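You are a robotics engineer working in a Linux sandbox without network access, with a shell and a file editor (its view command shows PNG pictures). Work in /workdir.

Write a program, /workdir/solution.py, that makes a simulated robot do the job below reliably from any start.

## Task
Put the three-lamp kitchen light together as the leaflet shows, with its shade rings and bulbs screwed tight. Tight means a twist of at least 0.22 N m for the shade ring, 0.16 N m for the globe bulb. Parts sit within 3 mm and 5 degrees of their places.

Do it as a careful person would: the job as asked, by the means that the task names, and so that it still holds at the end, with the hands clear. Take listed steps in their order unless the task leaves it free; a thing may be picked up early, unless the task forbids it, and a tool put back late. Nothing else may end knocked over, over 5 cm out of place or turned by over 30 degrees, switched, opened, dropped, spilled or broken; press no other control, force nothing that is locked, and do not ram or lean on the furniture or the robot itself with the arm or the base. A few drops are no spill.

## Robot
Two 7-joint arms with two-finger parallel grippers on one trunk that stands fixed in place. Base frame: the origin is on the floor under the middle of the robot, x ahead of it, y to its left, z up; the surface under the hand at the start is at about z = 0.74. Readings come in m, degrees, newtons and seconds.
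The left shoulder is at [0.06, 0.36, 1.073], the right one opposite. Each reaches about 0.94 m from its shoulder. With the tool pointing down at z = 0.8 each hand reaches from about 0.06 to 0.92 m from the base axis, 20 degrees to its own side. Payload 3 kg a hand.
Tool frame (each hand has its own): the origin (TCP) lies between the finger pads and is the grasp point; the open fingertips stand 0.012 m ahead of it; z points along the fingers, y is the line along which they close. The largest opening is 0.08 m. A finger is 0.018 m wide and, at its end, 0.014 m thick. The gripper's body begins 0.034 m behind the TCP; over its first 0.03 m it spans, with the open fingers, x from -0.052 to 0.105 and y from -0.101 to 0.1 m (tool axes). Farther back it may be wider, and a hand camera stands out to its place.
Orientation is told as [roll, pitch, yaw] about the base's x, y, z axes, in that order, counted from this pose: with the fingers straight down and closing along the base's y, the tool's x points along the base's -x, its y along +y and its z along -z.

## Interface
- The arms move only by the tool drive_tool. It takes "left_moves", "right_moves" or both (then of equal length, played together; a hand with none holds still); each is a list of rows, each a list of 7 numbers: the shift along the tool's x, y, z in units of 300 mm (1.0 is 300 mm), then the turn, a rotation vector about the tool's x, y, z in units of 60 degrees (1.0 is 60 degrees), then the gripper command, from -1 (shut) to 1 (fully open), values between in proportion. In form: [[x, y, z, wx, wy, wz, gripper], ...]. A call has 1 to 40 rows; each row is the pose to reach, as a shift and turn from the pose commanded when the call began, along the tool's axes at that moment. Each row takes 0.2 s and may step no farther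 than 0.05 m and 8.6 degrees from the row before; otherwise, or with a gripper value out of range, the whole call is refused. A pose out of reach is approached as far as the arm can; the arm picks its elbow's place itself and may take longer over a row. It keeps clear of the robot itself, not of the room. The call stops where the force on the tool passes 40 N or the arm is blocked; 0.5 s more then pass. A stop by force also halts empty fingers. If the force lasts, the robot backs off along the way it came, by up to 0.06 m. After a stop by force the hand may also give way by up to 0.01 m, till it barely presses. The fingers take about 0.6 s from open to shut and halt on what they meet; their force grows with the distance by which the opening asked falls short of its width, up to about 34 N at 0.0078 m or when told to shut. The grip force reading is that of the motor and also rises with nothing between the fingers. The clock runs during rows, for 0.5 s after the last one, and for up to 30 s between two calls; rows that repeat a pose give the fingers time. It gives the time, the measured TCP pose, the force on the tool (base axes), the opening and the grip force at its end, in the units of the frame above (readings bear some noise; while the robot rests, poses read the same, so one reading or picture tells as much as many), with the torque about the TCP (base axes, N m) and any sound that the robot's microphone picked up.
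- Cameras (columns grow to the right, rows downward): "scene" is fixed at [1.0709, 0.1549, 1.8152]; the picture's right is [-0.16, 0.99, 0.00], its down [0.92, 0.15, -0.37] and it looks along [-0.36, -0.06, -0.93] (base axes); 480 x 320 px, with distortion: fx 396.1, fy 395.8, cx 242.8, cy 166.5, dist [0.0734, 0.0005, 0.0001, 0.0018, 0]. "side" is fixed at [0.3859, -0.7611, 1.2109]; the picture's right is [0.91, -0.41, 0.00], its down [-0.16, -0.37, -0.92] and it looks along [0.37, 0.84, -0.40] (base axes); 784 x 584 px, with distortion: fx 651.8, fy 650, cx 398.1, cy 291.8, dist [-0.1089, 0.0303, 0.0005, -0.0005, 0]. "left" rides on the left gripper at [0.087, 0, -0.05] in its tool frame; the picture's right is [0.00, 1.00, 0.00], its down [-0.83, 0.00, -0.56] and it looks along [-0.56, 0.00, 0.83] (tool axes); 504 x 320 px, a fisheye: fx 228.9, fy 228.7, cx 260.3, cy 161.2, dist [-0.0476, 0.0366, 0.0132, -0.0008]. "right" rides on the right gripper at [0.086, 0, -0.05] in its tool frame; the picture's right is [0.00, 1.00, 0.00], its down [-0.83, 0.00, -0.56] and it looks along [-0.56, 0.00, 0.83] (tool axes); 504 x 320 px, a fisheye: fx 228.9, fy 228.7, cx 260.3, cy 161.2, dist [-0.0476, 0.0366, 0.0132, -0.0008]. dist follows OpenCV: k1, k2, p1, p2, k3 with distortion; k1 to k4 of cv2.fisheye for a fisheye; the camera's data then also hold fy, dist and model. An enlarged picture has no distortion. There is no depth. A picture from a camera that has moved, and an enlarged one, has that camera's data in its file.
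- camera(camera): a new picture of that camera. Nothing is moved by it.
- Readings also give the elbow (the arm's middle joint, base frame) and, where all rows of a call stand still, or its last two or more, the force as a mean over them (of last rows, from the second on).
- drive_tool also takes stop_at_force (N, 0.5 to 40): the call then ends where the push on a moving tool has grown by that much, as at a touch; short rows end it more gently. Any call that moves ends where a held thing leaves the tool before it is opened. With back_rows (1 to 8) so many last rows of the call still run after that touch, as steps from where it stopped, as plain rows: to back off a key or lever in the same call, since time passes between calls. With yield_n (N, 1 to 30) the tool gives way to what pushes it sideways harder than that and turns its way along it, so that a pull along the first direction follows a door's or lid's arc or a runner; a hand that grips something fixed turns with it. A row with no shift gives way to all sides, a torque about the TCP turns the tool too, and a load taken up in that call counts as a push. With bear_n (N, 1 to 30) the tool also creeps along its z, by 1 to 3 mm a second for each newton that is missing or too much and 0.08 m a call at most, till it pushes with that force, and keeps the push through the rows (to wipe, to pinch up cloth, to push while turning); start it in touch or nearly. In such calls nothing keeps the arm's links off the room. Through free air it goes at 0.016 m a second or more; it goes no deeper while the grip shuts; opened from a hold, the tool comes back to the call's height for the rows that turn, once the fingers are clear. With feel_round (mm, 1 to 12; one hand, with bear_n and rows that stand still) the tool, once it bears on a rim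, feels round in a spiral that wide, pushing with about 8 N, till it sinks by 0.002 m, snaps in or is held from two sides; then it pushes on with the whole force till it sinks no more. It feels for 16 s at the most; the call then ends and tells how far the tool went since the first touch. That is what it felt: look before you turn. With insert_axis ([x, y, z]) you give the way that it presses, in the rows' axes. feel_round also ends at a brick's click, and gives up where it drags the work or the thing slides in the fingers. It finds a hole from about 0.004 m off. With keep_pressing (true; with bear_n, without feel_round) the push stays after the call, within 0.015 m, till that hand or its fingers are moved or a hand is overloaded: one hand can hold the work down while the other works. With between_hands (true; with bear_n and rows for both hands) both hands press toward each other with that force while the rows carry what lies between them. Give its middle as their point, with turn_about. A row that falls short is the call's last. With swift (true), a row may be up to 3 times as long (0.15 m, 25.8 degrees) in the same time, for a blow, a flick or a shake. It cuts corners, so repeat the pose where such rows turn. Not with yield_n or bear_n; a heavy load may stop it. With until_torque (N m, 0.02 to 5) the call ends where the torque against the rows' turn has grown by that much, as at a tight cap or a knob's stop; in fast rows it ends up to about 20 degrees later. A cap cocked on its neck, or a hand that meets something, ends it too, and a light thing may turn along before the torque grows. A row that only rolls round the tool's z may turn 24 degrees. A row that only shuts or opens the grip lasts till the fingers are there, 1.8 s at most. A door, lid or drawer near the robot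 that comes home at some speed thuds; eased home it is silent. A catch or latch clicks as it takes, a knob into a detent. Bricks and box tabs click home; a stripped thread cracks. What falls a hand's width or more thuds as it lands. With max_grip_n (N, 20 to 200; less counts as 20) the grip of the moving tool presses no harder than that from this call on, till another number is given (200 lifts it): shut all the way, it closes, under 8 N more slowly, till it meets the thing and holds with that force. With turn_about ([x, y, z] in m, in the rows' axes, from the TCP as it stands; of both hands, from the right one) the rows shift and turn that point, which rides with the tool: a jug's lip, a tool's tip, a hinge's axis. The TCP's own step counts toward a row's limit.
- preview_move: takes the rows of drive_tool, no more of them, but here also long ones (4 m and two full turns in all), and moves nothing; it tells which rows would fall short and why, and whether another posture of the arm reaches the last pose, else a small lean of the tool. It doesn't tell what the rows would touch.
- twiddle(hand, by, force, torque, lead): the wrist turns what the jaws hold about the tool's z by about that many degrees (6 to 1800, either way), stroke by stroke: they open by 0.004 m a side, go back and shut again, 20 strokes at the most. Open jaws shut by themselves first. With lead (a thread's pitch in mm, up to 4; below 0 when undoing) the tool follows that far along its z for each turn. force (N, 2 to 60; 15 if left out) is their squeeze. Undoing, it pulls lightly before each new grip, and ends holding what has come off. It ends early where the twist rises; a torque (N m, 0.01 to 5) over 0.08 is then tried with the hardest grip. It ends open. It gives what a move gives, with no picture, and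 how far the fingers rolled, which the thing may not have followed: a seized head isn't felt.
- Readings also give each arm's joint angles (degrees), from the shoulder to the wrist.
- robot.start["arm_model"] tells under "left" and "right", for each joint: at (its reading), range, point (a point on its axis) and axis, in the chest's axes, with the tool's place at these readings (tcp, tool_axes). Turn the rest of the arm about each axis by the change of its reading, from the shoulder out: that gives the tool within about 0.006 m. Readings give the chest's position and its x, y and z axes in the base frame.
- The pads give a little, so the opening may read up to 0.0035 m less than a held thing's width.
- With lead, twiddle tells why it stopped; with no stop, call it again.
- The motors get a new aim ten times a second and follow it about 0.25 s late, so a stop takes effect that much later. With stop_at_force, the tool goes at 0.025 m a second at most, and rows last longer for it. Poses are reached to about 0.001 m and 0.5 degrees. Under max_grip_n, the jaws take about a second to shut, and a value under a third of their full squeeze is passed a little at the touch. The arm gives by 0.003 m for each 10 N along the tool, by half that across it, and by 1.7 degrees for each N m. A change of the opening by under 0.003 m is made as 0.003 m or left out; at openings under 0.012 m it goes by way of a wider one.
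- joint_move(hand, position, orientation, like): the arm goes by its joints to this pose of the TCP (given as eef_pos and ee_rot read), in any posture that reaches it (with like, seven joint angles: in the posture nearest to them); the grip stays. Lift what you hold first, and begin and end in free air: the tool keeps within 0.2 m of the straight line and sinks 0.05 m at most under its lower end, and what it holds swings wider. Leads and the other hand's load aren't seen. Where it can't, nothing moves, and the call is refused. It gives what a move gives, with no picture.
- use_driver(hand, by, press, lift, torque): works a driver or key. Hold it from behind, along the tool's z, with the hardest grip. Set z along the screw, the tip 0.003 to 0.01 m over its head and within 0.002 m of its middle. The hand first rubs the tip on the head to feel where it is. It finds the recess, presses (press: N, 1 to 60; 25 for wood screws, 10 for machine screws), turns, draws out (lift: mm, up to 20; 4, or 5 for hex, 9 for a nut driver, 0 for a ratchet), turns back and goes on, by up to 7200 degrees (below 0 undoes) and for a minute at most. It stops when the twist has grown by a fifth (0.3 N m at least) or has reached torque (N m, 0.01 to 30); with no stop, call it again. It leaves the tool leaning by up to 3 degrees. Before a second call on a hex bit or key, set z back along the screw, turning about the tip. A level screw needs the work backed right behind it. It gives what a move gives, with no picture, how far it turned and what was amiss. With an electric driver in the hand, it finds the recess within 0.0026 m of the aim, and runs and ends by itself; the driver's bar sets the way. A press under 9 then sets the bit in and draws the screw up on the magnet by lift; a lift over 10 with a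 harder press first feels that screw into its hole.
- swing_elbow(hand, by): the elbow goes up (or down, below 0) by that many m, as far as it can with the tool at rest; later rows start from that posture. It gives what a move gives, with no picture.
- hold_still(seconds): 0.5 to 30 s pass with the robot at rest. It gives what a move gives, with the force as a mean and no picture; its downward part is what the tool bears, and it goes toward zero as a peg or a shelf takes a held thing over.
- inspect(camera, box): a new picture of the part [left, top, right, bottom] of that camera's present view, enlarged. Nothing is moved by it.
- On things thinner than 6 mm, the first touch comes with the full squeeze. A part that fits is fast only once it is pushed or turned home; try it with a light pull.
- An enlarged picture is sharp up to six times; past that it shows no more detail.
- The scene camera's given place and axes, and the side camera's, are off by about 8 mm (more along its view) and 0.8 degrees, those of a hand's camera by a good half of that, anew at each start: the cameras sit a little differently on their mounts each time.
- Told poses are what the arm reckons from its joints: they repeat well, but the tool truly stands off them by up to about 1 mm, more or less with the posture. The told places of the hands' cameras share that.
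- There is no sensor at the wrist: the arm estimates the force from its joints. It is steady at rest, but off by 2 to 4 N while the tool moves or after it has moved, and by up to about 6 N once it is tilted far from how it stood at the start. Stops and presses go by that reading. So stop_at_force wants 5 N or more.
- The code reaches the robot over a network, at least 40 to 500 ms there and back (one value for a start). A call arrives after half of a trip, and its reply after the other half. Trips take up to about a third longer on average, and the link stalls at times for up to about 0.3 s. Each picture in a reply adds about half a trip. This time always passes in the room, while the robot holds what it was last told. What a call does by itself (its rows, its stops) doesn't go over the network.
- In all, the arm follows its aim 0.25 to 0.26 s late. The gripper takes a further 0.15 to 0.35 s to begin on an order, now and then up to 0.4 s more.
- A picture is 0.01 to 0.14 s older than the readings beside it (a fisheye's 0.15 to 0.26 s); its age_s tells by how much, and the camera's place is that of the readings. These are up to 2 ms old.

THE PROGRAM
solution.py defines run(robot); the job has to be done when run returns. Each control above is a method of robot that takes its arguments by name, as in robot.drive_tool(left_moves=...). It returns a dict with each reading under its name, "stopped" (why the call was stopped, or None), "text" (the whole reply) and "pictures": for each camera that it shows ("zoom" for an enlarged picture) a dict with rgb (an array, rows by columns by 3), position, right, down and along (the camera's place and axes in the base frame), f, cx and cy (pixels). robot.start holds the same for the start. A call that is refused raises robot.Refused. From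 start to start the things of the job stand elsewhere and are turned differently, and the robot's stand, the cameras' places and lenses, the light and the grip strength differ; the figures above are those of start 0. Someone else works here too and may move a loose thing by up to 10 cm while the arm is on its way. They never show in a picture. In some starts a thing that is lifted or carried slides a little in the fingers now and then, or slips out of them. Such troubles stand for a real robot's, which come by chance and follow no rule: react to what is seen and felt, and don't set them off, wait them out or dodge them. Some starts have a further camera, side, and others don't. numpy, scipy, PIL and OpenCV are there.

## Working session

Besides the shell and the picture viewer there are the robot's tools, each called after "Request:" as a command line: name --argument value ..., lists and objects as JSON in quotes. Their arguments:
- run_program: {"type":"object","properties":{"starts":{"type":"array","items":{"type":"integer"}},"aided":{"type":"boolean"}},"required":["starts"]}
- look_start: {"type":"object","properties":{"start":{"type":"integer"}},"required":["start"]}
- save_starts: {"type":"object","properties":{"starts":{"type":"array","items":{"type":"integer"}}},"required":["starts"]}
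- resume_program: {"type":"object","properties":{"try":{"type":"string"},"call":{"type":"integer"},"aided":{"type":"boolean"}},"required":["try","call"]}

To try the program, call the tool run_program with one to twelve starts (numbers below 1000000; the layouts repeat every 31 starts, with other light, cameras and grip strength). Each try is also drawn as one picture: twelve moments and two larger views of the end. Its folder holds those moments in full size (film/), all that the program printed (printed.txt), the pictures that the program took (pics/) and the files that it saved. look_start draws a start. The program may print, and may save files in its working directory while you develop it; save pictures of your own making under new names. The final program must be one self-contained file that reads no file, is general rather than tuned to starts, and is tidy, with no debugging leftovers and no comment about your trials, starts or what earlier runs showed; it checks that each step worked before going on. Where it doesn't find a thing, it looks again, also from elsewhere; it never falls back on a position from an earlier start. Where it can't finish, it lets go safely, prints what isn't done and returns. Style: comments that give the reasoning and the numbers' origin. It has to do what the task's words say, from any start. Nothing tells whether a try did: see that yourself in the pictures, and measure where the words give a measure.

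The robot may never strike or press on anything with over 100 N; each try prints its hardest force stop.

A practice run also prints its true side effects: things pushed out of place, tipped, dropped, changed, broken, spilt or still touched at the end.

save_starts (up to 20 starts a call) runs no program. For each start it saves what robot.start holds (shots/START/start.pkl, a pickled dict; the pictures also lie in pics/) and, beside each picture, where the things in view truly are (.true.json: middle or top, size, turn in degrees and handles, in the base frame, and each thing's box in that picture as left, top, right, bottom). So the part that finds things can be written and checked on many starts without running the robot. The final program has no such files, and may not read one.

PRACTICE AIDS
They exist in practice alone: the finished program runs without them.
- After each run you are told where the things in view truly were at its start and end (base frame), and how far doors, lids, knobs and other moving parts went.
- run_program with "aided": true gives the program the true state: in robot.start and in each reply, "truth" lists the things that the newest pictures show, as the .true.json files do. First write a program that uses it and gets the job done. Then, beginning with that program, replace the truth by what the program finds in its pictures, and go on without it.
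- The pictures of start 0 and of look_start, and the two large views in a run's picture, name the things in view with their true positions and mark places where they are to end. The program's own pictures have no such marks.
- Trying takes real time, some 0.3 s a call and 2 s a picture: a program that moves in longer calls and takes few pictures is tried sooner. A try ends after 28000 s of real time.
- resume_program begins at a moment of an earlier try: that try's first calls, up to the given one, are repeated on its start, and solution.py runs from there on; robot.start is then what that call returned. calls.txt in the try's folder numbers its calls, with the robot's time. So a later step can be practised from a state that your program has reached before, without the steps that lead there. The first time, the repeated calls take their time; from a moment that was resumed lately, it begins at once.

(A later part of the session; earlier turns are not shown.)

```bash
cd /workdir && cat src/e_plan.py src/f_job.py; cat dev/tail.py dev/build.sh
```

```text
# ---------------------------------------------------------------- the things on the table

SOCKET_PITCH = 0.165
LEFT, MIDDLE, RIGHT = range(3)

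# Sizes in m. grasp: the TCP above the foot; width: the opening read when it is held; gape: the opening
# to come down round it; seat: its foot against the socket's top when it is put on.
Part = namedtuple("Part", "radius height grasp width gape seat")
PARTS = {
    "sleeve": Part(0.024, 0.035, 0.026, 0.047, 0.064, -0.051),
    "shade": Part(0.0725, 0.034, 0.035, 0.0022, 0.02, -0.016),  # by its rim; any deeper and a finger tips it
    "ring": Part(0.027, 0.016, 0.0205, 0.0525, 0.068, -0.003),  # high, so the fingers stay off the shade
    "bulb": Part(0.0235, 0.077, 0.0535, 0.0468, 0.062, -0.011),  # at the globe's equator
    "socket": Part(0.02, 0.0, -0.025, 0.039, 0.06, 0.0),  # the bar's handle; its "foot" is its top
}
BULB_IN_CARD = TABLE + 0.004


class Thing:
    """A part that lies loose."""

    def __init__(self, kind, foot, axis=Z):
        self.kind, self.foot, self.axis = kind, foot, axis

    def column(self):
        part = PARTS[self.kind]
        return [*self.foot[:2], part.radius, self.foot[2] + part.height]


def sockets_of(middle, direction):
    return np.array([at(middle[:2] + k * SOCKET_PITCH * direction[:2], SOCKET_TOP) for k in (1, 0, -1)])


def bar_columns(sockets, shades=()):
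    """The bar, 460 x 80 x 22 mm, as upright cylinders (x, y, radius, top), with shades on the given sockets."""
    middle, along = sockets[MIDDLE, :2], unit(sockets[LEFT] - sockets[RIGHT])[:2]
    across = np.array([-along[1], along[0]])
    columns = [[*(middle + s * along), 0.043, TABLE + 0.022] for s in np.linspace(-0.19, 0.19, 13)]
    columns += [[*(middle + s * along + t * across), 0.017, TABLE + 0.022] for s in (-0.218, 0.218) for t in (-0.028, 0.028)]
    columns += [[*socket[:2], 0.025, SOCKET_TOP] for socket in sockets]
    return columns + [[*sockets[k, :2], PARTS["shade"].radius, SOCKET_TOP + 0.018] for k in shades]


def room(places, rotation, gape, columns):
    """The least gap between the cylinders and a hand that comes down on each of the places."""
    columns = np.array(columns)
    offset = columns[:, :2] - places[..., None, :2]
    x, y = offset @ unit(rotation[:2, 0]), offset @ unit(rotation[:2, 1])
    gap = np.ones(x.shape)
    # Fingertips, finger roots, body and camera: from x, to x, half the width, lower end above the TCP.
    for x0, x1, half, low in [(-0.01, 0.01, gape / 2 + 0.015, -0.012), (-0.012, 0.012, gape / 2 + 0.03, 0.012),
                              (-0.032, 0.032, 0.101, 0.034), (-0.052, 0.105, 0.04, 0.034)]:
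        low = low * -rotation[2, 2] + min(x0 * rotation[2, 0], x1 * rotation[2, 0]) - half * abs(rotation[2, 1])
        level = np.hypot(x - np.clip(x, x0, x1), y - np.clip(y, -half, half)) - columns[:, 2]
        gap = np.where(places[..., None, 2] + low < columns[:, 3] + 0.004, np.minimum(gap, level), gap)
    return gap.min(-1)


def best_room(kind, feet, columns):
    """The room for taking a small part at each of the places, with the hand turned the best way."""
    part = PARTS[kind]
    return np.max([room(feet + part.grasp * Z, turn(yaw * Z) @ DOWN, part.gape, columns)
                   for yaw in range(-90, 91, 15)], axis=0)


def lookup(table_map, places):
    cells = np.clip(np.rint((places[..., :2] - GRID[0, 0]) / CELL).astype(int), 0, np.array(table_map.shape) - 1)
    return table_map[cells[..., 0], cells[..., 1]]


def swept_gaps(points, sockets, options):
    """The least distance of each point from the bar while it moves to each of the optional places."""
    steps = [sockets + t * (options - sockets) for t in np.linspace(0.2, 1, 9)]
    return np.min([gap_to_bar(points, s[:, MIDDLE], unit(s[:, LEFT] - s[:, RIGHT])) for s in steps], axis=0)


def gap_to_bar(points, middles, directions):
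    """Level distance of each point from the bar's edge, for each of its poses."""
    offset = points[:, :2] - middles[:, None, :2]
    along = (offset * directions[:, None, :2]).sum(2)
    across = offset[..., 0] * directions[:, None, 1] - offset[..., 1] * directions[:, None, 0]
    return np.hypot(np.maximum(np.abs(along) - 0.23, 0), np.maximum(np.abs(across) - 0.04, 0))


def plan_bar(sockets, loose, fixtures, strange, shoulders):
    """Where to set the bar so that the left hand reaches all sockets and the right hand the right one.

    Screwing needs an upright hand, which rarely reaches the right socket as the bar lies, and the bulbs
    can only get to the left hand by way of a socket that both reach. Sleeves and rings in the way can be
    set aside, at a cost; shades and the bulbs' card must be missed.
    """
    middle, direction = sockets[MIDDLE], unit(sockets[LEFT] - sockets[RIGHT])
    x, y, swing = (a.ravel() for a in np.meshgrid(np.arange(0.66, 0.82, 0.005), np.arange(-0.14, 0.14, 0.005),
                                                  np.arange(-24, 25, 3)))
    directions = Rotation.from_rotvec(np.outer(swing, Z), degrees=True).apply(direction)
    options = (np.c_[x, y, np.full(len(x), SOCKET_TOP)][:, None]
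               + SOCKET_PITCH * np.arange(2, -1, -1)[:, None] * directions[:, None])
    reached = np.maximum(apart(options, shoulders[0]).max(1), apart(options[:, RIGHT], shoulders[1])) < REACH - 0.004
    options, swing = options[reached], swing[reached]
    columns = np.array([thing.column() for thing in loose] + fixtures)
    gaps = swept_gaps(columns, sockets, options) - columns[:, 2]
    nearest = apart(columns[None, :, None], options[:, None]).min(2)
    cost = 8 * apart(options[:, MIDDLE], middle) + 0.01 * np.abs(swing) - 8 * options[:, MIDDLE, 0]
    for k, kind in enumerate([thing.kind for thing in loose] + ["card"] * len(fixtures)):
        if kind == "sleeve":
            cost += (gaps[:, k] < 0.012) | (nearest[:, k] < 0.088)
        elif kind == "ring":
            cost += 0.5 * (gaps[:, k] < 0.012) + 0.7 * (nearest[:, k] < 0.135)
        else:
            cost += 20 * ramp(-gaps[:, k], -0.015, 0) + 100 * (gaps[:, k] < 0.004)
            if kind == "bulb":  # the back of the hand has to pass the shade on the right socket
                cost += 10 * ramp(-nearest[:, k], -0.14, -0.12)
    for end in (LEFT, MIDDLE, RIGHT):  # the turning hand needs 0.11 m round a socket
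        cost += 10 * ramp(-lookup(strange, options[:, end]), -0.11, -0.07)
    return options[cost.argmin()]


# ---------------------------------------------------------------- the job

STEPS = ("sleeve", "shade", "ring", "bulb")
# pitch in m; home: the foot against the socket's top when it is tight; twist: N m asked for.
Thread = namedtuple("Thread", "pitch home twist")
THREADS = {"ring": Thread(0.003, -0.014, 0.22), "bulb": Thread(0.0036, -0.022, 0.16)}
Held = namedtuple("Held", "kind foot axis")  # in the tool's axes
GENTLE, HARD = 22, 200  # N of grip


class Job:
    def __init__(self, robot):
        readings = dict(robot.start)
        self.left, self.right = Arm(robot, "left", readings), Arm(robot, "right", readings)
        self.sockets = None
        self.loose = []
        self.card = []
        self.front = self.strange = None
        self.done = {kind: set() for kind in STEPS}

    # ---- knowing where things are

    def use(self, arm):
        (self.right if arm is self.left else self.left).park()
        if not arm.calibrated:
            if self.sockets is None:
                self.sockets = self.bar_in_view(arm)
            arm.calibrate(self.sockets[arm.distance(self.sockets).argmin()])
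        return arm

    def overview(self, arm, x, y):
        arm.grip = 1
        arm.travel(arm.upright(arm.within_reach(np.array([x, y, OVERVIEW])), -arm.heading([x, y])))
        return Map(arm.look())

    def bar_in_view(self, arm):
        for x, y in [(0.68, 0.12), (0.72, 0.25), (0.62, -0.05)]:
            found = self.overview(arm, x, y).bar()
            if found:
                return sockets_of(*found)
        raise Setback("the bar is not to be seen")

    def locate_bar(self):
        arm = self.use(self.left)
        fits = [search(arm.look(socket, 0.05), "socket", socket, 0.015) for socket in self.bar_in_view(arm)]
        sockets = np.array([result.foot for result in fits])
        if np.abs(apart(sockets[1:], sockets[:-1]) - SOCKET_PITCH).max() > 0.004:
            raise Setback("the sockets are not clear to see")
        self.sockets = sockets

    def survey(self, places=((0.68, 0.12), (0.68, 0.4), (0.62, -0.16))):
        """Look over the table for all parts that are not on the light yet."""
        arm = self.use(self.left)
        maps = [self.overview(arm, x, y) for x, y in places]
        self.loose = []
        for kind in ("shade", "sleeve", "ring", "bulb"):
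            z = BULB_IN_CARD if kind == "bulb" else TABLE
            wanted = len(self.loose) + 3 - len(self.done[kind])
            for _, foot in sorted((seen for m in maps for seen in m.parts(kind, z)), key=lambda seen: -seen[0]):
                taken = np.array(bar_columns(self.sockets) + [thing.column() for thing in self.loose])
                if len(self.loose) < wanted and np.all(apart(taken, foot) > taken[:, 2] + PARTS[kind].radius - 0.015):
                    self.loose.append(Thing(kind, foot))
        if not self.card:  # 200 x 64 x 24 mm, under the three bulbs
            self.card = [[*thing.foot[:2], 0.046, TABLE + 0.024] for thing in self.loose if thing.kind == "bulb"]
        if self.strange is None:
            self.front = max(m.front() for m in maps)
            known = np.max([m.flat("wood", TABLE) for m in maps], axis=0) > 0.5
            for x, y, radius, top in self.columns():  # with what each hides behind it
                known |= apart(GRID, [x, y]) < radius + 0.01 + min(top - TABLE, 0.04)
            other = cv2.morphologyEx((~known & (GRID[..., 0] > self.front + 0.03)).astype(np.uint8),
                                     cv2.MORPH_OPEN, np.ones((11, 11)))
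            self.strange = cv2.distanceTransform(1 - other, cv2.DIST_L2, 5) * CELL

    def columns(self, without=None, sockets=None, shades=None):
        """All that stands on the table, now or with the bar elsewhere or with more shades on it."""
        sockets = self.sockets if sockets is None else sockets
        return (bar_columns(sockets, self.done["shade"] if shades is None else shades) + self.card
                + [[*sockets[k, :2], PARTS["bulb"].radius, SOCKET_TOP + 0.055] for k in self.done["bulb"]]
                + [thing.column() for thing in self.loose if thing is not without])

    def hand_pose(self, arm, kind, foot, columns):
        """How to hold a part that stands at a place: with room for the hand, and leaning only to reach."""
        part, best = PARTS[kind], (np.inf, None)
        rim = -arm.outward * part.radius if kind == "shade" else 0
        natural = -arm.outward * 90 if kind == "shade" else 0
        columns = [c for c in columns if apart(c, foot) > 0.01]
        for wrist in np.arange(arm.wrist_range[0] + 15, arm.wrist_range[1] - 5, 6):
            rotation = arm.upright(foot, wrist).rotation
            place = foot + part.grasp * Z + rim * rotation[:, 1]
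            lean = np.degrees(max(arm.distance(place) - REACH, 0) / 0.19)  # the wrist is 0.21 m behind the TCP
            rotation = turn(lean * unit(np.cross(place - arm.shoulder, Z))) @ rotation
            gap = room(place, rotation, part.gape, columns)
            cost = -min(gap, 0.02) / 0.005 + 0.3 * lean + abs(wrist - natural) / 60
            if cost < best[0] and gap > 0 and lean < 25:
                best = (cost, Pose(place, rotation))
        if best[1] is None:
            raise Setback(f"the {arm.side} hand has no room at the {kind}")
        return best[1]

    # ---- single moves

    def take(self, arm, thing):
        """Grip a part where it stands."""
        kind, part = thing.kind, PARTS[thing.kind]
        self.use(arm)
        pose = self.hand_pose(arm, kind, thing.foot, self.columns(thing))
        hover = max(thing.foot[2] + part.height + 0.03, TABLE + 0.07)
        arm.grip = part.gape / 0.04 - 1
        arm.travel(Pose(at(pose.position, hover), pose.rotation))
        # This last look comes only now, because someone may have moved the part meanwhile.
        found = search(arm.look(thing.foot + 0.6 * part.height * Z, part.radius + 0.025), kind, thing.foot, 0.012)
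        if found.support < 0.45:
            raise Setback(f"the {kind} is no longer where it was")
        pose = Pose(pose.position + found.foot - thing.foot, pose.rotation)
        thing.foot = found.foot
        if apart(pose.position, arm.position) > 0.002:
            arm.go(Pose(at(pose.position, hover), pose.rotation))
        if arm.touch(pose) > 0.003:
            raise Setback(f"the fingers met something beside the {kind}")
        arm.shut(GENTLE if kind == "bulb" else HARD)
        if thing in self.loose:
            self.loose.remove(thing)
        self.check_hold(arm, kind)
        return Held(kind, arm.rotation.T @ (thing.foot - arm.position), arm.rotation.T @ thing.axis)

    @staticmethod
    def check_hold(arm, kind):
        if abs(arm.width - PARTS[kind].width) > 0.004:
            raise Setback(f"the {kind} is not in the fingers (opening {arm.width / MM:.1f} mm)")

    def bring(self, arm, held, foot, peek=0.0):
        """Carry a part to above a place; gives the picture there and how the part now lies in the hand."""
        kind = held.kind
        pose = self.hand_pose(arm, kind, foot, self.columns())
        arm.travel(Pose(at(pose.position - peek * pose.rotation[:, 0], TRAVEL), pose.rotation))
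        self.check_hold(arm, kind)
        position, rotation = arm.position, arm.rotation
        x, y, z = rotation.T
        view = arm.look(position + rotation @ held.foot, 0.1) if kind == "shade" else arm.look(position + 0.026 * z, 0.06)
        # The pads fix the part along y; it can slide between them and swivel about y, and a shade droops.
        found = fit(view, kind, position + rotation @ held.foot, rotation @ held.axis, [0.006 * x, 0.001 * y, 0.008 * z],
                    [10 * y, (6 if kind == "shade" else 1.5) * x], pivot=position)
        if found.support < 0.4:
            raise Setback(f"the {kind} has slid far in the fingers")
        return view, Held(kind, rotation.T @ (found.foot - position), rotation.T @ found.axis)

    @staticmethod
    def setting(arm, held, foot):
        """The hand's pose for the held part to stand upright at a place."""
        rotation = arm.levelled()
        lean = np.degrees(np.cross(rotation @ held.axis, Z))
        if np.linalg.norm(lean) > 1.5:  # less is within the error of the fit
            rotation = turn(lean) @ rotation
        return Pose(foot - rotation @ held.foot, rotation)

    def put_down(self, arm, held, spot):
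        _, held = self.bring(arm, held, spot)
        pose = self.setting(arm, held, spot)
        arm.go(Pose(at(pose.position, TRAVEL), pose.rotation), Pose(pose.position + 0.02 * Z, pose.rotation))
        if arm.touch(pose) > 0.004:
            raise Setback(f"the {held.kind} did not get down to the table")
        arm.open(PARTS[held.kind].gape)
        self.loose.append(Thing(held.kind, spot))
        return self.loose[-1]

    def put_on(self, arm, held, k):
        """Lower the held part over or into a socket and let go of it there."""
        kind, part = held.kind, PARTS[held.kind]
        for _ in range(4):
            # A shade hides the socket under it, so the hand first stops to one side.
            view, held = self.bring(arm, held, self.sockets[k] + part.seat * Z, 0.075 if kind == "shade" else 0)
            if kind == "shade":
                view = arm.look(self.sockets[k], 0.04)
            socket = search(view, "socket", self.sockets[k], 0.006)
            if socket.support < 0.5:
                socket = search(arm.look(self.sockets[k], 0.05), "socket", self.sockets[k], 0.025)
            if socket.support < 0.5:
                raise Setback("the socket is not where it was")
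            self.sockets[k] = socket.foot
            pose = self.setting(arm, held, socket.foot + part.seat * Z)
            arm.go(Pose(at(pose.position, TRAVEL), pose.rotation),
                   Pose(pose.position + (0.008 - part.seat) * Z, pose.rotation), within=0.0012)
            if arm.touch(pose) < 0.002:
                self.check_hold(arm, kind)
                arm.open(part.gape)
                return
        raise Setback(f"the {kind} does not go on")

    def check_seat(self, arm, kind, k, seat, play):
        """Rise off a part and see that it sits at that height on its socket, centred and level."""
        part, foot = PARTS[kind], self.sockets[k] + seat * Z
        arm.go(Pose(at(arm.position, max(foot[2] + part.height, SOCKET_TOP) + 0.04), arm.rotation))
        found = fit(arm.look(foot + 0.6 * part.height * Z, part.radius + 0.025), kind, foot, Z,
                    [0.003 * X, 0.003 * Y, 0.008 * Z], [4 * X, 4 * Y])
        if found.support < 0.35 or apart(found.foot, foot) > 0.004 or found.foot[2] - foot[2] > play:
            raise Setback(f"the {kind} does not sit right")

    def screw(self, arm, kind, k):
        """Screw a part down in strokes of the wrist until it takes the twist asked for."""
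        part, thread, socket = PARTS[kind], THREADS[kind], self.sockets[k]
        level = part.seat
        for _ in range(9):
            place = socket + (max(level, thread.home + 0.0015) + part.grasp) * Z
            arm.go(Pose(place, arm.levelled()), within=0.004)
            arm.roll(arm.wrist - arm.wrist_range[1], arm.aim.position[2] - place[2])
            arm.go(Pose(place, arm.levelled()), within=0.001)
            arm.shut(GENTLE)
            self.check_hold(arm, kind)
            start = arm.wrist
            stroke = start - arm.wrist_range[0] - 15
            sink = np.clip(level - thread.home - 0.0015, 0, thread.pitch * stroke / 360)
            stopped = arm.roll(stroke, sink, step=20, until_torque=0.3)
            level -= thread.pitch * (start - arm.wrist) / 360
            if not stopped and level > thread.home + 0.001:
                arm.open(part.gape)
                continue
            # The arm's own friction is in the torque reading, but stays in it when the fingers open.
            arm.roll(15, step=5, rest=3)
            loaded = arm.reading("ft_torque")[2]
            arm.open(part.gape)
            if loaded - arm.reading("ft_torque")[2] > thread.twist + 0.08:
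                self.check_seat(arm, kind, k, thread.home, 0.002)
                return
        raise Setback(f"the {kind} does not come tight")

    # ---- making room

    def free_spot(self, thing, arms, sockets, shades):
        """A place to set a part aside that the arms reach and where it can be taken up again later."""
        spots = np.c_[GRID[::5, ::5].reshape(-1, 2), np.full(GRID[::5, ::5, 0].size, TABLE)]
        radius = PARTS[thing.kind].radius
        spots = spots[(spots[:, 0] > self.front + radius + 0.015) & (lookup(self.strange, spots) > radius + 0.07)]
        for arm in arms:
            spots = spots[arm.distance(spots) < REACH - 0.01]
        columns = np.array(self.columns(thing) + self.columns(thing, sockets, shades))
        gap = np.minimum((apart(spots[:, None], columns) - columns[:, 2]).min(1),
                         swept_gaps(spots, self.sockets, sockets[None])[0]) - radius
        spots, gap = spots[gap > 0.015], gap[gap > 0.015]
        cost = apart(spots, thing.foot) + 10 * np.maximum(0.035 - gap, 0)
        if thing.kind != "shade":
            cost += ramp(-best_room(thing.kind, spots, columns), -0.012, -0.004) * 2
        if thing.kind == "ring":
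            cost += ramp(-best_room("ring", spots, bar_columns(sockets, range(3))), -0.012, -0.006) * 0.4
        if not len(cost):
            raise Setback(f"there is no free place for the {thing.kind}")
        return spots[cost.argmin()]

    def set_aside(self, thing, sockets, shades, then=None):
        arm = self.left if self.left.distance(thing.foot) < max(self.right.distance(thing.foot), REACH) else self.right
        spot = self.free_spot(thing, [arm, then or self.left], sockets, shades)
        return self.put_down(arm, self.take(arm, thing), spot)

    def place_bar(self):
        """Lift the bar by its middle socket to where both hands can work on it."""
        for _ in range(3):
            if max(self.left.distance(self.sockets).max(), self.right.distance(self.sockets[RIGHT])) < REACH + 0.003:
                return
            goal = plan_bar(self.sockets, self.loose, self.card, self.strange, [self.left.shoulder, self.right.shoulder])
            for thing in [thing for thing in self.loose if thing.kind in ("sleeve", "ring")]:
                if (swept_gaps(thing.foot[None], self.sockets, goal[None])[0, 0] < PARTS[thing.kind].radius + 0.008
                        or best_room(thing.kind, thing.foot, bar_columns(goal)) < 0.005):
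                    self.set_aside(thing, goal, ())
            arm, handle = self.left, Thing("socket", self.sockets[MIDDLE])
            self.take(arm, handle)
            before, after = (unit(s[LEFT] - s[RIGHT]) for s in (self.sockets, goal))
            start = arm.aim
            end = Pose(start.position + goal[MIDDLE] - handle.foot,
                       turn(np.degrees(np.arcsin(np.cross(before, after)))) @ start.rotation)
            lift = 0.013 * Z  # its 15 N pull the arm down by 5 mm of this
            stopped = arm.follow([Pose(start.position + lift, start.rotation), Pose(end.position + lift, end.rotation), end],
                                 speed=0.015)
            if stopped:
                raise Setback(f"moving the bar was stopped: {stopped}")
            arm.open(PARTS["socket"].gape)
            self.locate_bar()
        raise Setback("the bar does not get within reach")

    def free_rings(self):
        """Rings that would end under a shade's rim could not be taken, so they move out first."""
        for thing in sorted((thing for thing in self.loose if thing.kind == "ring"), key=lambda thing: thing.foot[0]):
            if best_room("ring", thing.foot, bar_columns(self.sockets, range(3)) + self.card) < 0.006:
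                self.set_aside(thing, self.sockets, range(3))

    # ---- the leaflet's steps

    def next_part(self, kind):
        things = [thing for thing in self.loose if thing.kind == kind]
        if not things:
            raise Setback(f"no {kind} is to be seen")
        return min(things, key=lambda thing: (-thing.foot[2], thing.foot[1]))

    def install(self, kind, k):
        thing = self.next_part(kind)
        rim = PARTS[kind].radius if kind == "shade" else 0
        arm = self.left
        if k == RIGHT and self.left.distance(thing.foot) - rim > REACH:
            arm = self.right
        elif self.left.distance(thing.foot) - rim > max(REACH + 0.02, self.right.distance(thing.foot) - rim) or (
                kind == "bulb" and self.left.distance(thing.foot) > REACH + 0.005):
            if kind == "bulb":  # it cannot stand on the table, so the right socket holds it for the left hand
                self.put_on(self.right, self.take(self.right, thing), RIGHT)
                thing = Thing(kind, self.sockets[RIGHT] + PARTS[kind].seat * Z)
                self.loose.append(thing)
            else:
                thing = self.set_aside(thing, self.sockets, self.done["shade"])
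        self.put_on(arm, self.take(arm, thing), k)
        if kind in THREADS:
            self.screw(arm, kind, k)
        else:
            self.check_seat(arm, kind, k, PARTS[kind].seat, 0.003)
        self.done[kind].add(k)

    def let_go(self):
        for arm in (self.left, self.right):
            if arm.grip < 0:
                arm.open(min(arm.width + 0.016, 0.08))

    def insist(self, step, *arguments):
        """Do a step; after a setback, see afresh where everything is and try again."""
        for attempt in range(4):
            try:
                if attempt:
                    self.let_go()
                    if not self.done["shade"]:
                        self.locate_bar()
                    self.survey()
                return step(*arguments)
            except Setback as setback:
                print(f"Setback: {setback}")
        raise Setback("a step failed four times")

    def assemble(self):
        self.insist(self.locate_bar)
        self.insist(self.survey)
        self.insist(self.place_bar)
        for kind in STEPS:
            if kind == "shade":
                self.insist(self.free_rings)
            for k in (LEFT, MIDDLE, RIGHT) if kind == "bulb" else (RIGHT, MIDDLE, LEFT):
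                self.insist(self.install, kind, k)


def run(robot):
    job = Job(robot)
    try:
        job.assemble()
    except (Setback, robot.Refused) as trouble:
        print(f"Giving up: {trouble}")
    job.let_go()
    job.left.park()
    job.right.park()
    print({kind: sorted(done) for kind, done in job.done.items()})


# ======== DEV ONLY: logging against the truth ========
import pickle as _pk, traceback as _tb, builtins as _b
_S={'truth':[], 'fits':[], 'n':0, 'job':None, 'views':{}}
_LOG=open('log.txt','w')
def _f(v,k=1,n=1): return '['+' '.join(f'{x*k:.{n}f}' for x in np.ravel(v))+']'
def _t(): return _S['job'].left.readings['time'] if _S['job'] else 0
def log(*a): _b.print(f'{_t():6.1f}',*a,file=_LOG,flush=True)
def print(*a): log('PRINT',*a); _b.print(f'{_t():.0f}',*[str(x)[:150] for x in a])
_N={'sleeve':'brass sleeve','ring':'shade ring','shade':'barn shade','bulb':'globe bulb'}
def _near(kind,foot,axis=Z):
    if kind=='socket':
        L=[t for t in _S['truth'] if t['name'].startswith('three')]
        if not L: return ''
        a=np.radians(L[0]['yaw']); P=sockets_of(np.array(L[0]['centre']),np.array([np.cos(a),np.sin(a)]))
        return 'dT'+_f(min((foot-p for p in P),key=np.linalg.norm),1e3)
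    L=[t for t in _S['truth'] if t['name']==_N[kind]]
    if not L: return ''
    c=foot+axis*PARTS[kind].height/2; t=min(L,key=lambda t:np.linalg.norm(c-t['centre']))
    return 'dT'+_f(c-t['centre'],1e3)+f" tilt {t['tilt']}"
class _R:
    def __init__(s,r): s.r=r; s.start=r.start; s.Refused=r.Refused
    def __getattr__(s,name):
        def call(**k):
            o=getattr(s.r,name)(**k); _S['n']+=1
            if 'truth' in o and o.get('pictures'): _S['truth']=o['truth']
            if name=='drive_tool':
                h='left' if 'left_moves' in k else 'right'
                ex=' | '.join(l for l in o['text'].split('\n') if ('heard' in l or 'short' in l or 'reach' in l))[:200]
                log(f"  c{_S['n']} {h[0]} n{len(k[h+'_moves'])}",{a:b for a,b in k.items() if 'moves' not in a} or '',_f(o[h+'_eef_pos'],1e3),_f(o[h+'_ee_rot']),'j7',o[h+'_joint angles'][6],'F',_f(o[h+'_force']),'Tz',o[h+'_ft_torque'][2],'w',round(o[h+'_gripper_width']*1e3,1),o[h+'_finger_force'],('STOP '+o['stopped'][:140]) if o['stopped'] else '',ex)
            return o
        return call
_look=Arm.look
def look(s,*a):
    v=_look(s,*a); v.n=_S['n']; _S['views'][v.n]=dict(lens={k:x for k,x in v.lens.items() if k!='rgb'},eye=v.eye,axes=v.axes,side=s.side,pos=s.position,rot=s.rotation,truth=_S['truth'],t=_t()); return v
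Arm.look=look
_depth=[0]
def _wrapfit(fn,tag):
    def w(view,kind,*a,**k):
        _depth[0]+=1; r=fn(view,kind,*a,**k); _depth[0]-=1
        if not _depth[0]:
            _S['fits'].append((tag,view.n,kind,a,k,tuple(r),_tb.extract_stack()[-2].name))
            log(f' {tag} {kind} v{view.n} {_tb.extract_stack()[-2].name} sup {r.support:.2f} d',_f(r.foot-a[0],1e3),'ax',_f(r.axis[:2],57.3),_near(kind,r.foot,r.axis))
        return r
    return w
fit=_wrapfit(fit,'fit'); search=_wrapfit(search,'search')
def _wrap(cls,name,after=None):
    fn=getattr(cls,name)
    def w(s,*a,**k):
        log('>',name,*[getattr(x,'side',None) or (x.kind+_f(x.foot,1e3,0) if hasattr(x,'kind') else _f(x,1e3,0) if isinstance(x,np.ndarray) else x) for x in a])
        r=fn(s,*a,**k)
        if after: after(s,r)
        return r
    setattr(cls,name,w)
for _n in('install','take','put_on','put_down','screw','set_aside','place_bar','free_rings'): _wrap(Job,_n)
_wrap(Job,'survey',lambda s,r:[log('  ',t.kind,_f(t.foot,1e3,0),_f(t.axis,1,2)) for t in s.loose]+[log('   front',s.front)])
_wrap(Job,'locate_bar',lambda s,r:log('   sockets',_f(s.sockets[:,:2],1e3)))
_wrap(Arm,'calibrate',lambda s,r:log('   mount',_f(s.mount,1e3),_f(s.mount_turn,1,2)))
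_init=Job.__init__
def _i(s,r): _init(s,r); _S['job']=s
Job.__init__=_i
_run=run
def run(robot):
    try: _run(_R(robot))
    except Exception: print('EXC'); _b.print(_tb.format_exc()[-900:]); log(_tb.format_exc())
    finally: _pk.dump({k:_S[k] for k in('fits','views')},open('dbg.pkl','wb'))
#!/bin/bash
# usage: dev/build.sh [dev] [extra file]
cd /workdir; cat src/[a-z]_*.py > solution.py
[ "$1" = dev ] && cat dev/tail.py >> solution.py
[ -n "$2" ] && cat $2 >> solution.py
python3 -m py_compile solution.py && wc -l solution.py
```

```bash
cd /workdir && ls runs | tail -30 && cat dev/scr.py && python3 dev/scr.py 'runs/013_*' | head -150
```

```text
003_start0
004_start0
005_start0
006_start0
007_start0
008_start0
009_start0
010_start0
011_start17
011_start19
011_start24
012_start1
012_start8
013_start11
013_start12
013_start18
013_start2
013_start22
013_start28
013_start3
013_start6
013_start7
013_start8
import re,sys,glob
for f in sorted(glob.glob(sys.argv[1]+'/log.txt')):
    L=open(f).read().split('\n'); out=None; prev=None
    for i,l in enumerate(L):
        if '> screw' in l:
            if out: print(out)
            out=f.split('/')[1][4:]+' '+' '.join(l.split()[3:])+':'
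        elif out and ('> ' in l[:10] or 'PRINT' in l): print(out); out=None
        if not out: continue
        m=re.search(r'j7 (\S+) F .* Tz (\S+) w (\S+) (\S+)',l)
        if m:
            j,T,w,g=map(float,m.groups())
            if 'until_torque' in l:
                s=re.search(r'grew by (\S+)',l); out+=f' {abs(j-prev):.0f}'+(f'!{s.group(1)}' if s else '')
            if ' n7 ' in l and 'until_torque' in L[i-1]:
                T0=float(re.search(r'Tz (\S+)',L[i+1]).group(1)); out+=f'(g{g:.0f} {T-T0:.2f})'
            prev=j
        if 'check_seat' in l: out+=' | '+l.split('check_seat')[1]
    if out: print(out)
start11 left ring 2: 253 245 236!the(g18 -0.01) 244 204!the(g16 0.04) 0!the(g19 0.31) |  sup 0.83 d [-0.8 0.1 -0.0] ax [-0.4 -0.3] dT[0.1 0.6 -0.0] tilt 0
start11 left ring 1: 195!the(g18 -0.01) 240 238 238 238 19!the(g17 0.19) 1!the(g19 0.28) 7!the(g18 0.29) 10!the(g17 0.07)
start12 left ring 2: 253 247 247 246 218!the(g18 0.56) |  sup 0.81 d [0.0 -0.4 0.1] ax [0.5 -0.1] dT[-0.3 -0.6 0.1] tilt 0
start12 left ring 1: 178!the(g20 0.02) 241 236 235 236 39!the(g19 0.27) 2!the(g19 0.19) 2!the(g18 0.26) 1!the(g18 0.24)
start2 left ring 2: 252 244 245 245 210!the(g18 0.23) 2!the(g18 0.21) 18!the(g18 0.16) 20!the(g19 0.08) 18!the(g18 0.05)
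start22 left ring 2: 253 247 245 244 212!the(g19 0.33) |  sup 0.86 d [-0.1 -0.0 -0.1] ax [0.1 -0.2] dT[0.0 -0.2 -0.1] tilt 0
start22 left ring 1: 249 239 237 237 217!the(g19 0.27) 10!the(g20 0.33) |  sup 0.81 d [0.7 0.2 -0.2] ax [-0.3 -0.0] dT[0.7 0.2 -0.2] tilt 0
start22 left ring 0: 252 242 241 242 213!the(g19 0.45) |  sup 0.84 d [0.7 -0.1 -0.2] ax [-0.1 -0.2] dT[0.0 0.2 -0.2] tilt 0
start22 left bulb 0: 252 243 244 242 39!the(g20 0.65) |  sup 0.82 d [3.3 1.3 0.6] ax [-2.8 -1.4] dT[1.5 0.6 0.0] tilt 0
start22 left bulb 1: 249 239 239 239 52!the(g19 0.37) |  sup 0.78 d [0.6 1.8 0.5] ax [-0.7 -1.5] dT[0.2 0.1 -0.0] tilt 0
start22 left bulb 2: 255 247 246 245 31!the(g25 0.25) |  sup 0.79 d [0.5 0.5 0.5] ax [-0.5 -0.6] dT[-0.0 -0.3 0.0] tilt 0
start28 left ring 2: 254 247 249 248 211!the(g23 0.15) 2!the(g23 0.77) |  sup 0.83 d [-0.3 0.0 -0.3] ax [0.0 -0.1] dT[0.1 0.5 -0.3] tilt 0
start28 left ring 1: 218!the(g23 0.01) 240 240 239 236!the(g23 0.30) 0!the(g20 0.46) |  sup 0.80 d [0.5 0.1 -0.5] ax [-0.0 0.3] dT[0.4 0.7 -0.5] tilt 0
start28 left ring 0: 254 245 246 247 207!the(g23 0.22) 4!the(g20 0.33) |  sup 0.80 d [-0.5 0.2 -0.7] ax [0.0 0.1] dT[0.8 0.2 -0.7] tilt 0
start28 left bulb 0: 254 247 246 247 11!the(g22 0.16) 7!the(g22 0.69) |  sup 0.76 d [0.9 0.1 -0.0] ax [-0.6 0.1] dT[0.8 0.0 -0.5] tilt 0
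start28 left bulb 1: 252 242 242 243 27!the(g23 0.52) |  sup 0.79 d [-0.8 3.1 0.1] ax [1.3 -2.7] dT[-0.2 0.6 -0.5] tilt 0
start28 right bulb 2: 246 242!the(g23 -0.01) 241 202!the(g22 0.01) 59!the(g23 0.22) 8!the(g23 0.27) |  sup 0.85 d [-3.6 -0.8 0.8] ax [2.9 0.7] dT[-1.2 0.4 0.2] tilt 0
start3 left ring 2: 254 245 244 244 208!the(g19 0.13) 5!the(g22 0.30) |  sup 0.79 d [-0.6 -0.3 -0.3] ax [-0.3 -0.6] dT[0.1 -0.2 -0.3] tilt 0
start3 left ring 1: 246 236 236 236 223!the(g20 0.48) |  sup 0.81 d [0.1 0.3 0.3] ax [0.6 0.1] dT[0.3 -0.1 0.3] tilt 0
start3 left ring 0: 248 239 239 240 226!the(g20 0.26) 4!the(g22 0.24) 1!the(g20 0.01) 4!the(g20 0.65) |  sup 0.83 d [-0.4 -0.3 0.4] ax [0.1 -0.3] dT[-0.2 0.3 0.4] tilt 0
start3 left bulb 0: 36!the(g22 -0.05) 226!the(g22 0.01) 242 201!the(g21 -0.01) 158!the(g20 -0.01) 85!the(g21 0.42) |  sup 0.82 d [0.7 -0.6 0.4] ax [-0.7 1.0] dT[-0.1 -0.3 -0.1] tilt 0
start3 left bulb 1: 248 238 237 240 39!the(g24 0.37) |  sup 0.79 d [1.8 2.3 0.3] ax [-2.9 -1.8] dT[0.4 0.0 -0.2] tilt 0
start3 left bulb 2: 252 245 244 245 112!the(g24 0.31) |  sup 0.72 d [0.4 -1.6 1.0] ax [-2.0 2.1] dT[0.3 -0.5 0.5] tilt 0
start6 left ring 2: 256 248 248 248 208!the(g21 0.26) 15!the(g21 0.22) 3!the(g19 0.36) |  sup 0.83 d [-0.3 -0.1 -0.2] ax [-0.3 -0.4] dT[0.6 0.5 -0.2] tilt 0
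start6 left ring 1: 249 239 130!the(g19 0.02) 245 237 63!the(g20 0.31) |  sup 0.81 d [-0.1 -0.5 -0.0] ax [-0.5 0.2] dT[-0.3 0.4 -0.0] tilt 0
start6 left ring 0: 253 245 243 243 226!the(g19 0.17) 2!the(g21 0.18) 14!the(g23 0.25) 10!the(g21 0.19) 7!the(g20 0.35) |  sup 0.80 d [-0.1 -0.4 0.1] ax [0.0 -0.2] dT[0.2 -0.0 0.1] tilt 0
start6 left bulb 0: 254 246 246 245 37!the(g20 0.22) 8!the(g20 0.38) |  sup 0.75 d [1.3 3.2 0.9] ax [-1.1 -3.0] dT[0.4 0.6 0.4] tilt 0
start6 left bulb 1: 251 240 241 240 57!the(g20 0.18) 9!the(g22 0.40) |  sup 0.68 d [0.4 1.8 0.3] ax [-1.2 -1.4] dT[0.4 0.5 -0.2] tilt 0
start6 right bulb 2: 246 242 243 243 39!the(g19 0.19) 12!the(g20 0.21) 6!the(g20 0.49) |  sup 0.73 d [-0.4 -0.1 0.5] ax [-0.1 0.2] dT[-0.1 -0.2 -0.0] tilt 0
start7 left ring 2: 254 244 246 246 216!the(g21 0.56) |  sup 0.81 d [0.1 -0.0 0.3] ax [0.3 -0.2] dT[0.4 0.9 0.3] tilt 0
start7 left ring 1: 243 232 231 231 231!the(g19 0.57) |  sup 0.83 d [0.1 -0.3 0.4] ax [0.5 -0.5] dT[0.2 0.4 0.4] tilt 0
start7 left ring 0: 242 229 228 228 225!the(g19 0.64) |  sup 0.79 d [-0.7 0.0 0.5] ax [0.2 -0.2] dT[-0.2 0.9 0.5] tilt 0
start7 left bulb 0: 244 232 232 232 37!the(g22 0.22) 4!the(g21 0.49) |  sup 0.72 d [-0.3 2.4 0.6] ax [0.2 -2.4] dT[0.6 1.7 0.1] tilt 0
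start7 left bulb 1: 245 235 236 234 36!the(g22 0.70) |  sup 0.78 d [0.5 0.8 0.6] ax [-0.6 -0.5] dT[0.0 1.0 0.1] tilt 0
start7 right bulb 2: 250 245 246 245 35!the(g24 0.22) 2!the(g22 0.39) |  sup 0.84 d [-3.3 -2.1 0.3] ax [2.5 2.3] dT[-1.0 -0.0 -0.3] tilt 0
start8 left ring 2: 253 84!the(g22 0.02) 253 100!the(g22 -0.04) 252 227!the(g21 0.44) |  sup 0.77 d [0.5 -0.0 0.0] ax [-0.1 0.1] dT[0.7 1.0 0.0] tilt 0
start8 left ring 1: 249 73!the(g22 -0.03) 248 238 238 127!the(g19 0.47) |  sup 0.86 d [0.1 0.3 0.0] ax [-0.4 0.2] dT[-0.0 0.4 0.0] tilt 0
start8 left ring 0: 252 245 93!the(g22 -0.03) 252 244!the(g22 -0.02) 83!the(g21 0.04) 6!the(g22 0.36) |  sup 0.83 d [0.2 -0.5 1.2] ax [-0.1 -0.1] dT[0.8 0.0 1.2] tilt 0
start8 left bulb 0: 54!the(g22 0.03) 255 95!the(g22 -0.04) 252 246 84!the(g21 0.35) |  sup 0.82 d [1.4 0.3 0.6] ax [-1.2 -0.2] dT[1.3 0.7 0.1] tilt 0
start8 left bulb 1: 252 119!the(g22 -0.04) 248 243 131!the(g21 0.15) 4!the(g20 0.27) |  sup 0.78 d [3.8 2.1 0.9] ax [-3.8 -1.8] dT[1.8 0.9 0.3] tilt 0
```

```bash
cd /workdir && for d in runs/013_start*/; do echo == $d; grep -E "PRINT|left the tool" $d/log.txt | cut -c1-220; done
```

```text
== runs/013_start11/
 134.2 PRINT Setback: the ring is no longer where it was
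 476.0 PRINT Setback: the ring does not come tight
 525.5 PRINT Setback: the ring does not go on
 538.7 PRINT Setback: the left hand has no room at the ring
 549.9 PRINT Setback: the left hand has no room at the ring
 549.9 PRINT Giving up: a step failed four times
 555.2 PRINT {'sleeve': [0, 1, 2], 'shade': [0, 1, 2], 'ring': [2], 'bulb': []}
== runs/013_start12/
 510.8 PRINT Setback: the ring does not come tight
 561.8 PRINT Setback: the ring does not go on
 576.1 PRINT Setback: no ring is to be seen
 588.2 PRINT Setback: the left hand has no room at the ring
 588.2 PRINT Giving up: a step failed four times
 593.8 PRINT {'sleeve': [0, 1, 2], 'shade': [0, 1, 2], 'ring': [2], 'bulb': []}
== runs/013_start18/
 230.7 PRINT Setback: the left hand has no room at the ring
 245.6 PRINT Setback: the left hand has no room at the ring
 256.9 PRINT Setback: the left hand has no room at the ring
 267.1 PRINT Setback: the left hand has no room at the ring
 267.1 PRINT Giving up: a step failed four times
 272.1 PRINT {'sleeve': [0, 1, 2], 'shade': [0, 1, 2], 'ring': [], 'bulb': []}
== runs/013_start2/
  90.3 PRINT Setback: the sleeve is no longer where it was
 407.2 PRINT Setback: the ring does not come tight
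 453.9 PRINT Setback: the ring does not go on
 486.6 PRINT Setback: the left arm does not get to its aim
 501.6 PRINT Setback: no ring is to be seen
 501.6 PRINT Giving up: a step failed four times
 507.0 PRINT {'sleeve': [0, 1, 2], 'shade': [0, 1, 2], 'ring': [], 'bulb': []}
== runs/013_start22/
 800.3 PRINT {'sleeve': [0, 1, 2], 'shade': [0, 1, 2], 'ring': [0, 1, 2], 'bulb': [0, 1, 2]}
== runs/013_start28/
 259.5 PRINT Setback: the left hand has no room at the ring
 809.3 PRINT {'sleeve': [0, 1, 2], 'shade': [0, 1, 2], 'ring': [0, 1, 2], 'bulb': [0, 1, 2]}
== runs/013_start3/
 111.0   c66 l n15  [640.2 333.4 882.5] [-0.1 -0.1 27.3] j7 30.3 F [0.3 -0.9 -1.1] Tz 0.12 w 0.0 0.1 STOP stopped in row 5 (left hand): the held thing left the tool; the commanded pose is now the measured one 
 112.5 PRINT Setback: the left arm was stopped: stopped in row 5 (left hand): the held thing left the tool; the commanded pose is now the measured one
 178.1 PRINT Setback: the shade is no longer where it was
 240.4   c142 l n20  [581.0 456.2 851.2] [-0.2 -0.1 -79.8] j7 -96.9 F [0.8 -0.7 0.2] Tz 0.1 w 0.0 28.4 STOP stopped in row 4 (left hand): the held thing left the tool; the commanded pose is now the measured one 
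 241.7 PRINT Setback: the left arm was stopped: stopped in row 4 (left hand): the held thing left the tool; the commanded pose is now the measured one
 850.8 PRINT {'sleeve': [0, 1, 2], 'shade': [0, 1, 2], 'ring': [0, 1, 2], 'bulb': [0, 1, 2]}
== runs/013_start6/
 509.6   c281 r n17  [634.8 -311.3 898.8] [0.2 0.0 40.9] j7 -32.0 F [1.6 -0.2 0.7] Tz 0.1 w 26.7 0.0 STOP stopped in row 4 (right hand): the held thing left the tool; the commanded pose is now the measured one 
 511.3 PRINT Setback: the right arm was stopped: stopped in row 4 (right hand): the held thing left the tool; the commanded pose is now the measured one
 826.4 PRINT {'sleeve': [0, 1, 2], 'shade': [0, 1, 2], 'ring': [0, 1, 2], 'bulb': [0, 1, 2]}
== runs/013_start7/
 882.3 PRINT {'sleeve': [0, 1, 2], 'shade': [0, 1, 2], 'ring': [0, 1, 2], 'bulb': [0, 1, 2]}
== runs/013_start8/
 122.1   c72 l n16  [702.0 268.7 918.3] [0.0 0.2 -8.1] j7 1.4 F [1.1 1.2 -1.8] Tz 0.03 w 34.3 0.0 STOP stopped in row 6 (left hand): the held thing left the tool; the commanded pose is now the measured one 
 123.8 PRINT Setback: the left arm was stopped: stopped in row 6 (left hand): the held thing left the tool; the commanded pose is now the measured one
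 145.4   c88 l n16  [701.7 251.3 882.0] [0.3 0.0 -9.5] j7 2.8 F [0.9 0.1 0.8] Tz -0.07 w 0.0 19.9 STOP stopped in row 5 (left hand): the held thing left the tool; the commanded pose is now the measured one 
 146.9 PRINT Setback: the left arm was stopped: stopped in row 5 (left hand): the held thing left the tool; the commanded pose is now the measured one
 300.6   c178 l n20  [584.7 490.7 877.0] [-0.2 -0.1 -76.0] j7 -96.0 F [0.8 -0.1 -0.2] Tz -0.07 w 0.0 17.5 STOP stopped in row 5 (left hand): the held thing left the tool; the commanded pose is now the measured one 
 302.0 PRINT Setback: the left arm was stopped: stopped in row 5 (left hand): the held thing left the tool; the commanded pose is now the measured one
 800.3 PRINT Setback: the bulb does not sit right
 825.2 PRINT Setback: the socket is not where it was
 842.0 PRINT Setback: the bulb is no longer where it was
 857.6 PRINT Setback: the bulb is no longer where it was
 857.6 PRINT Giving up: a step failed four times
 861.7 PRINT {'sleeve': [0, 1, 2], 'shade': [0, 1, 2], 'ring': [0, 1, 2], 'bulb': [0]}
```

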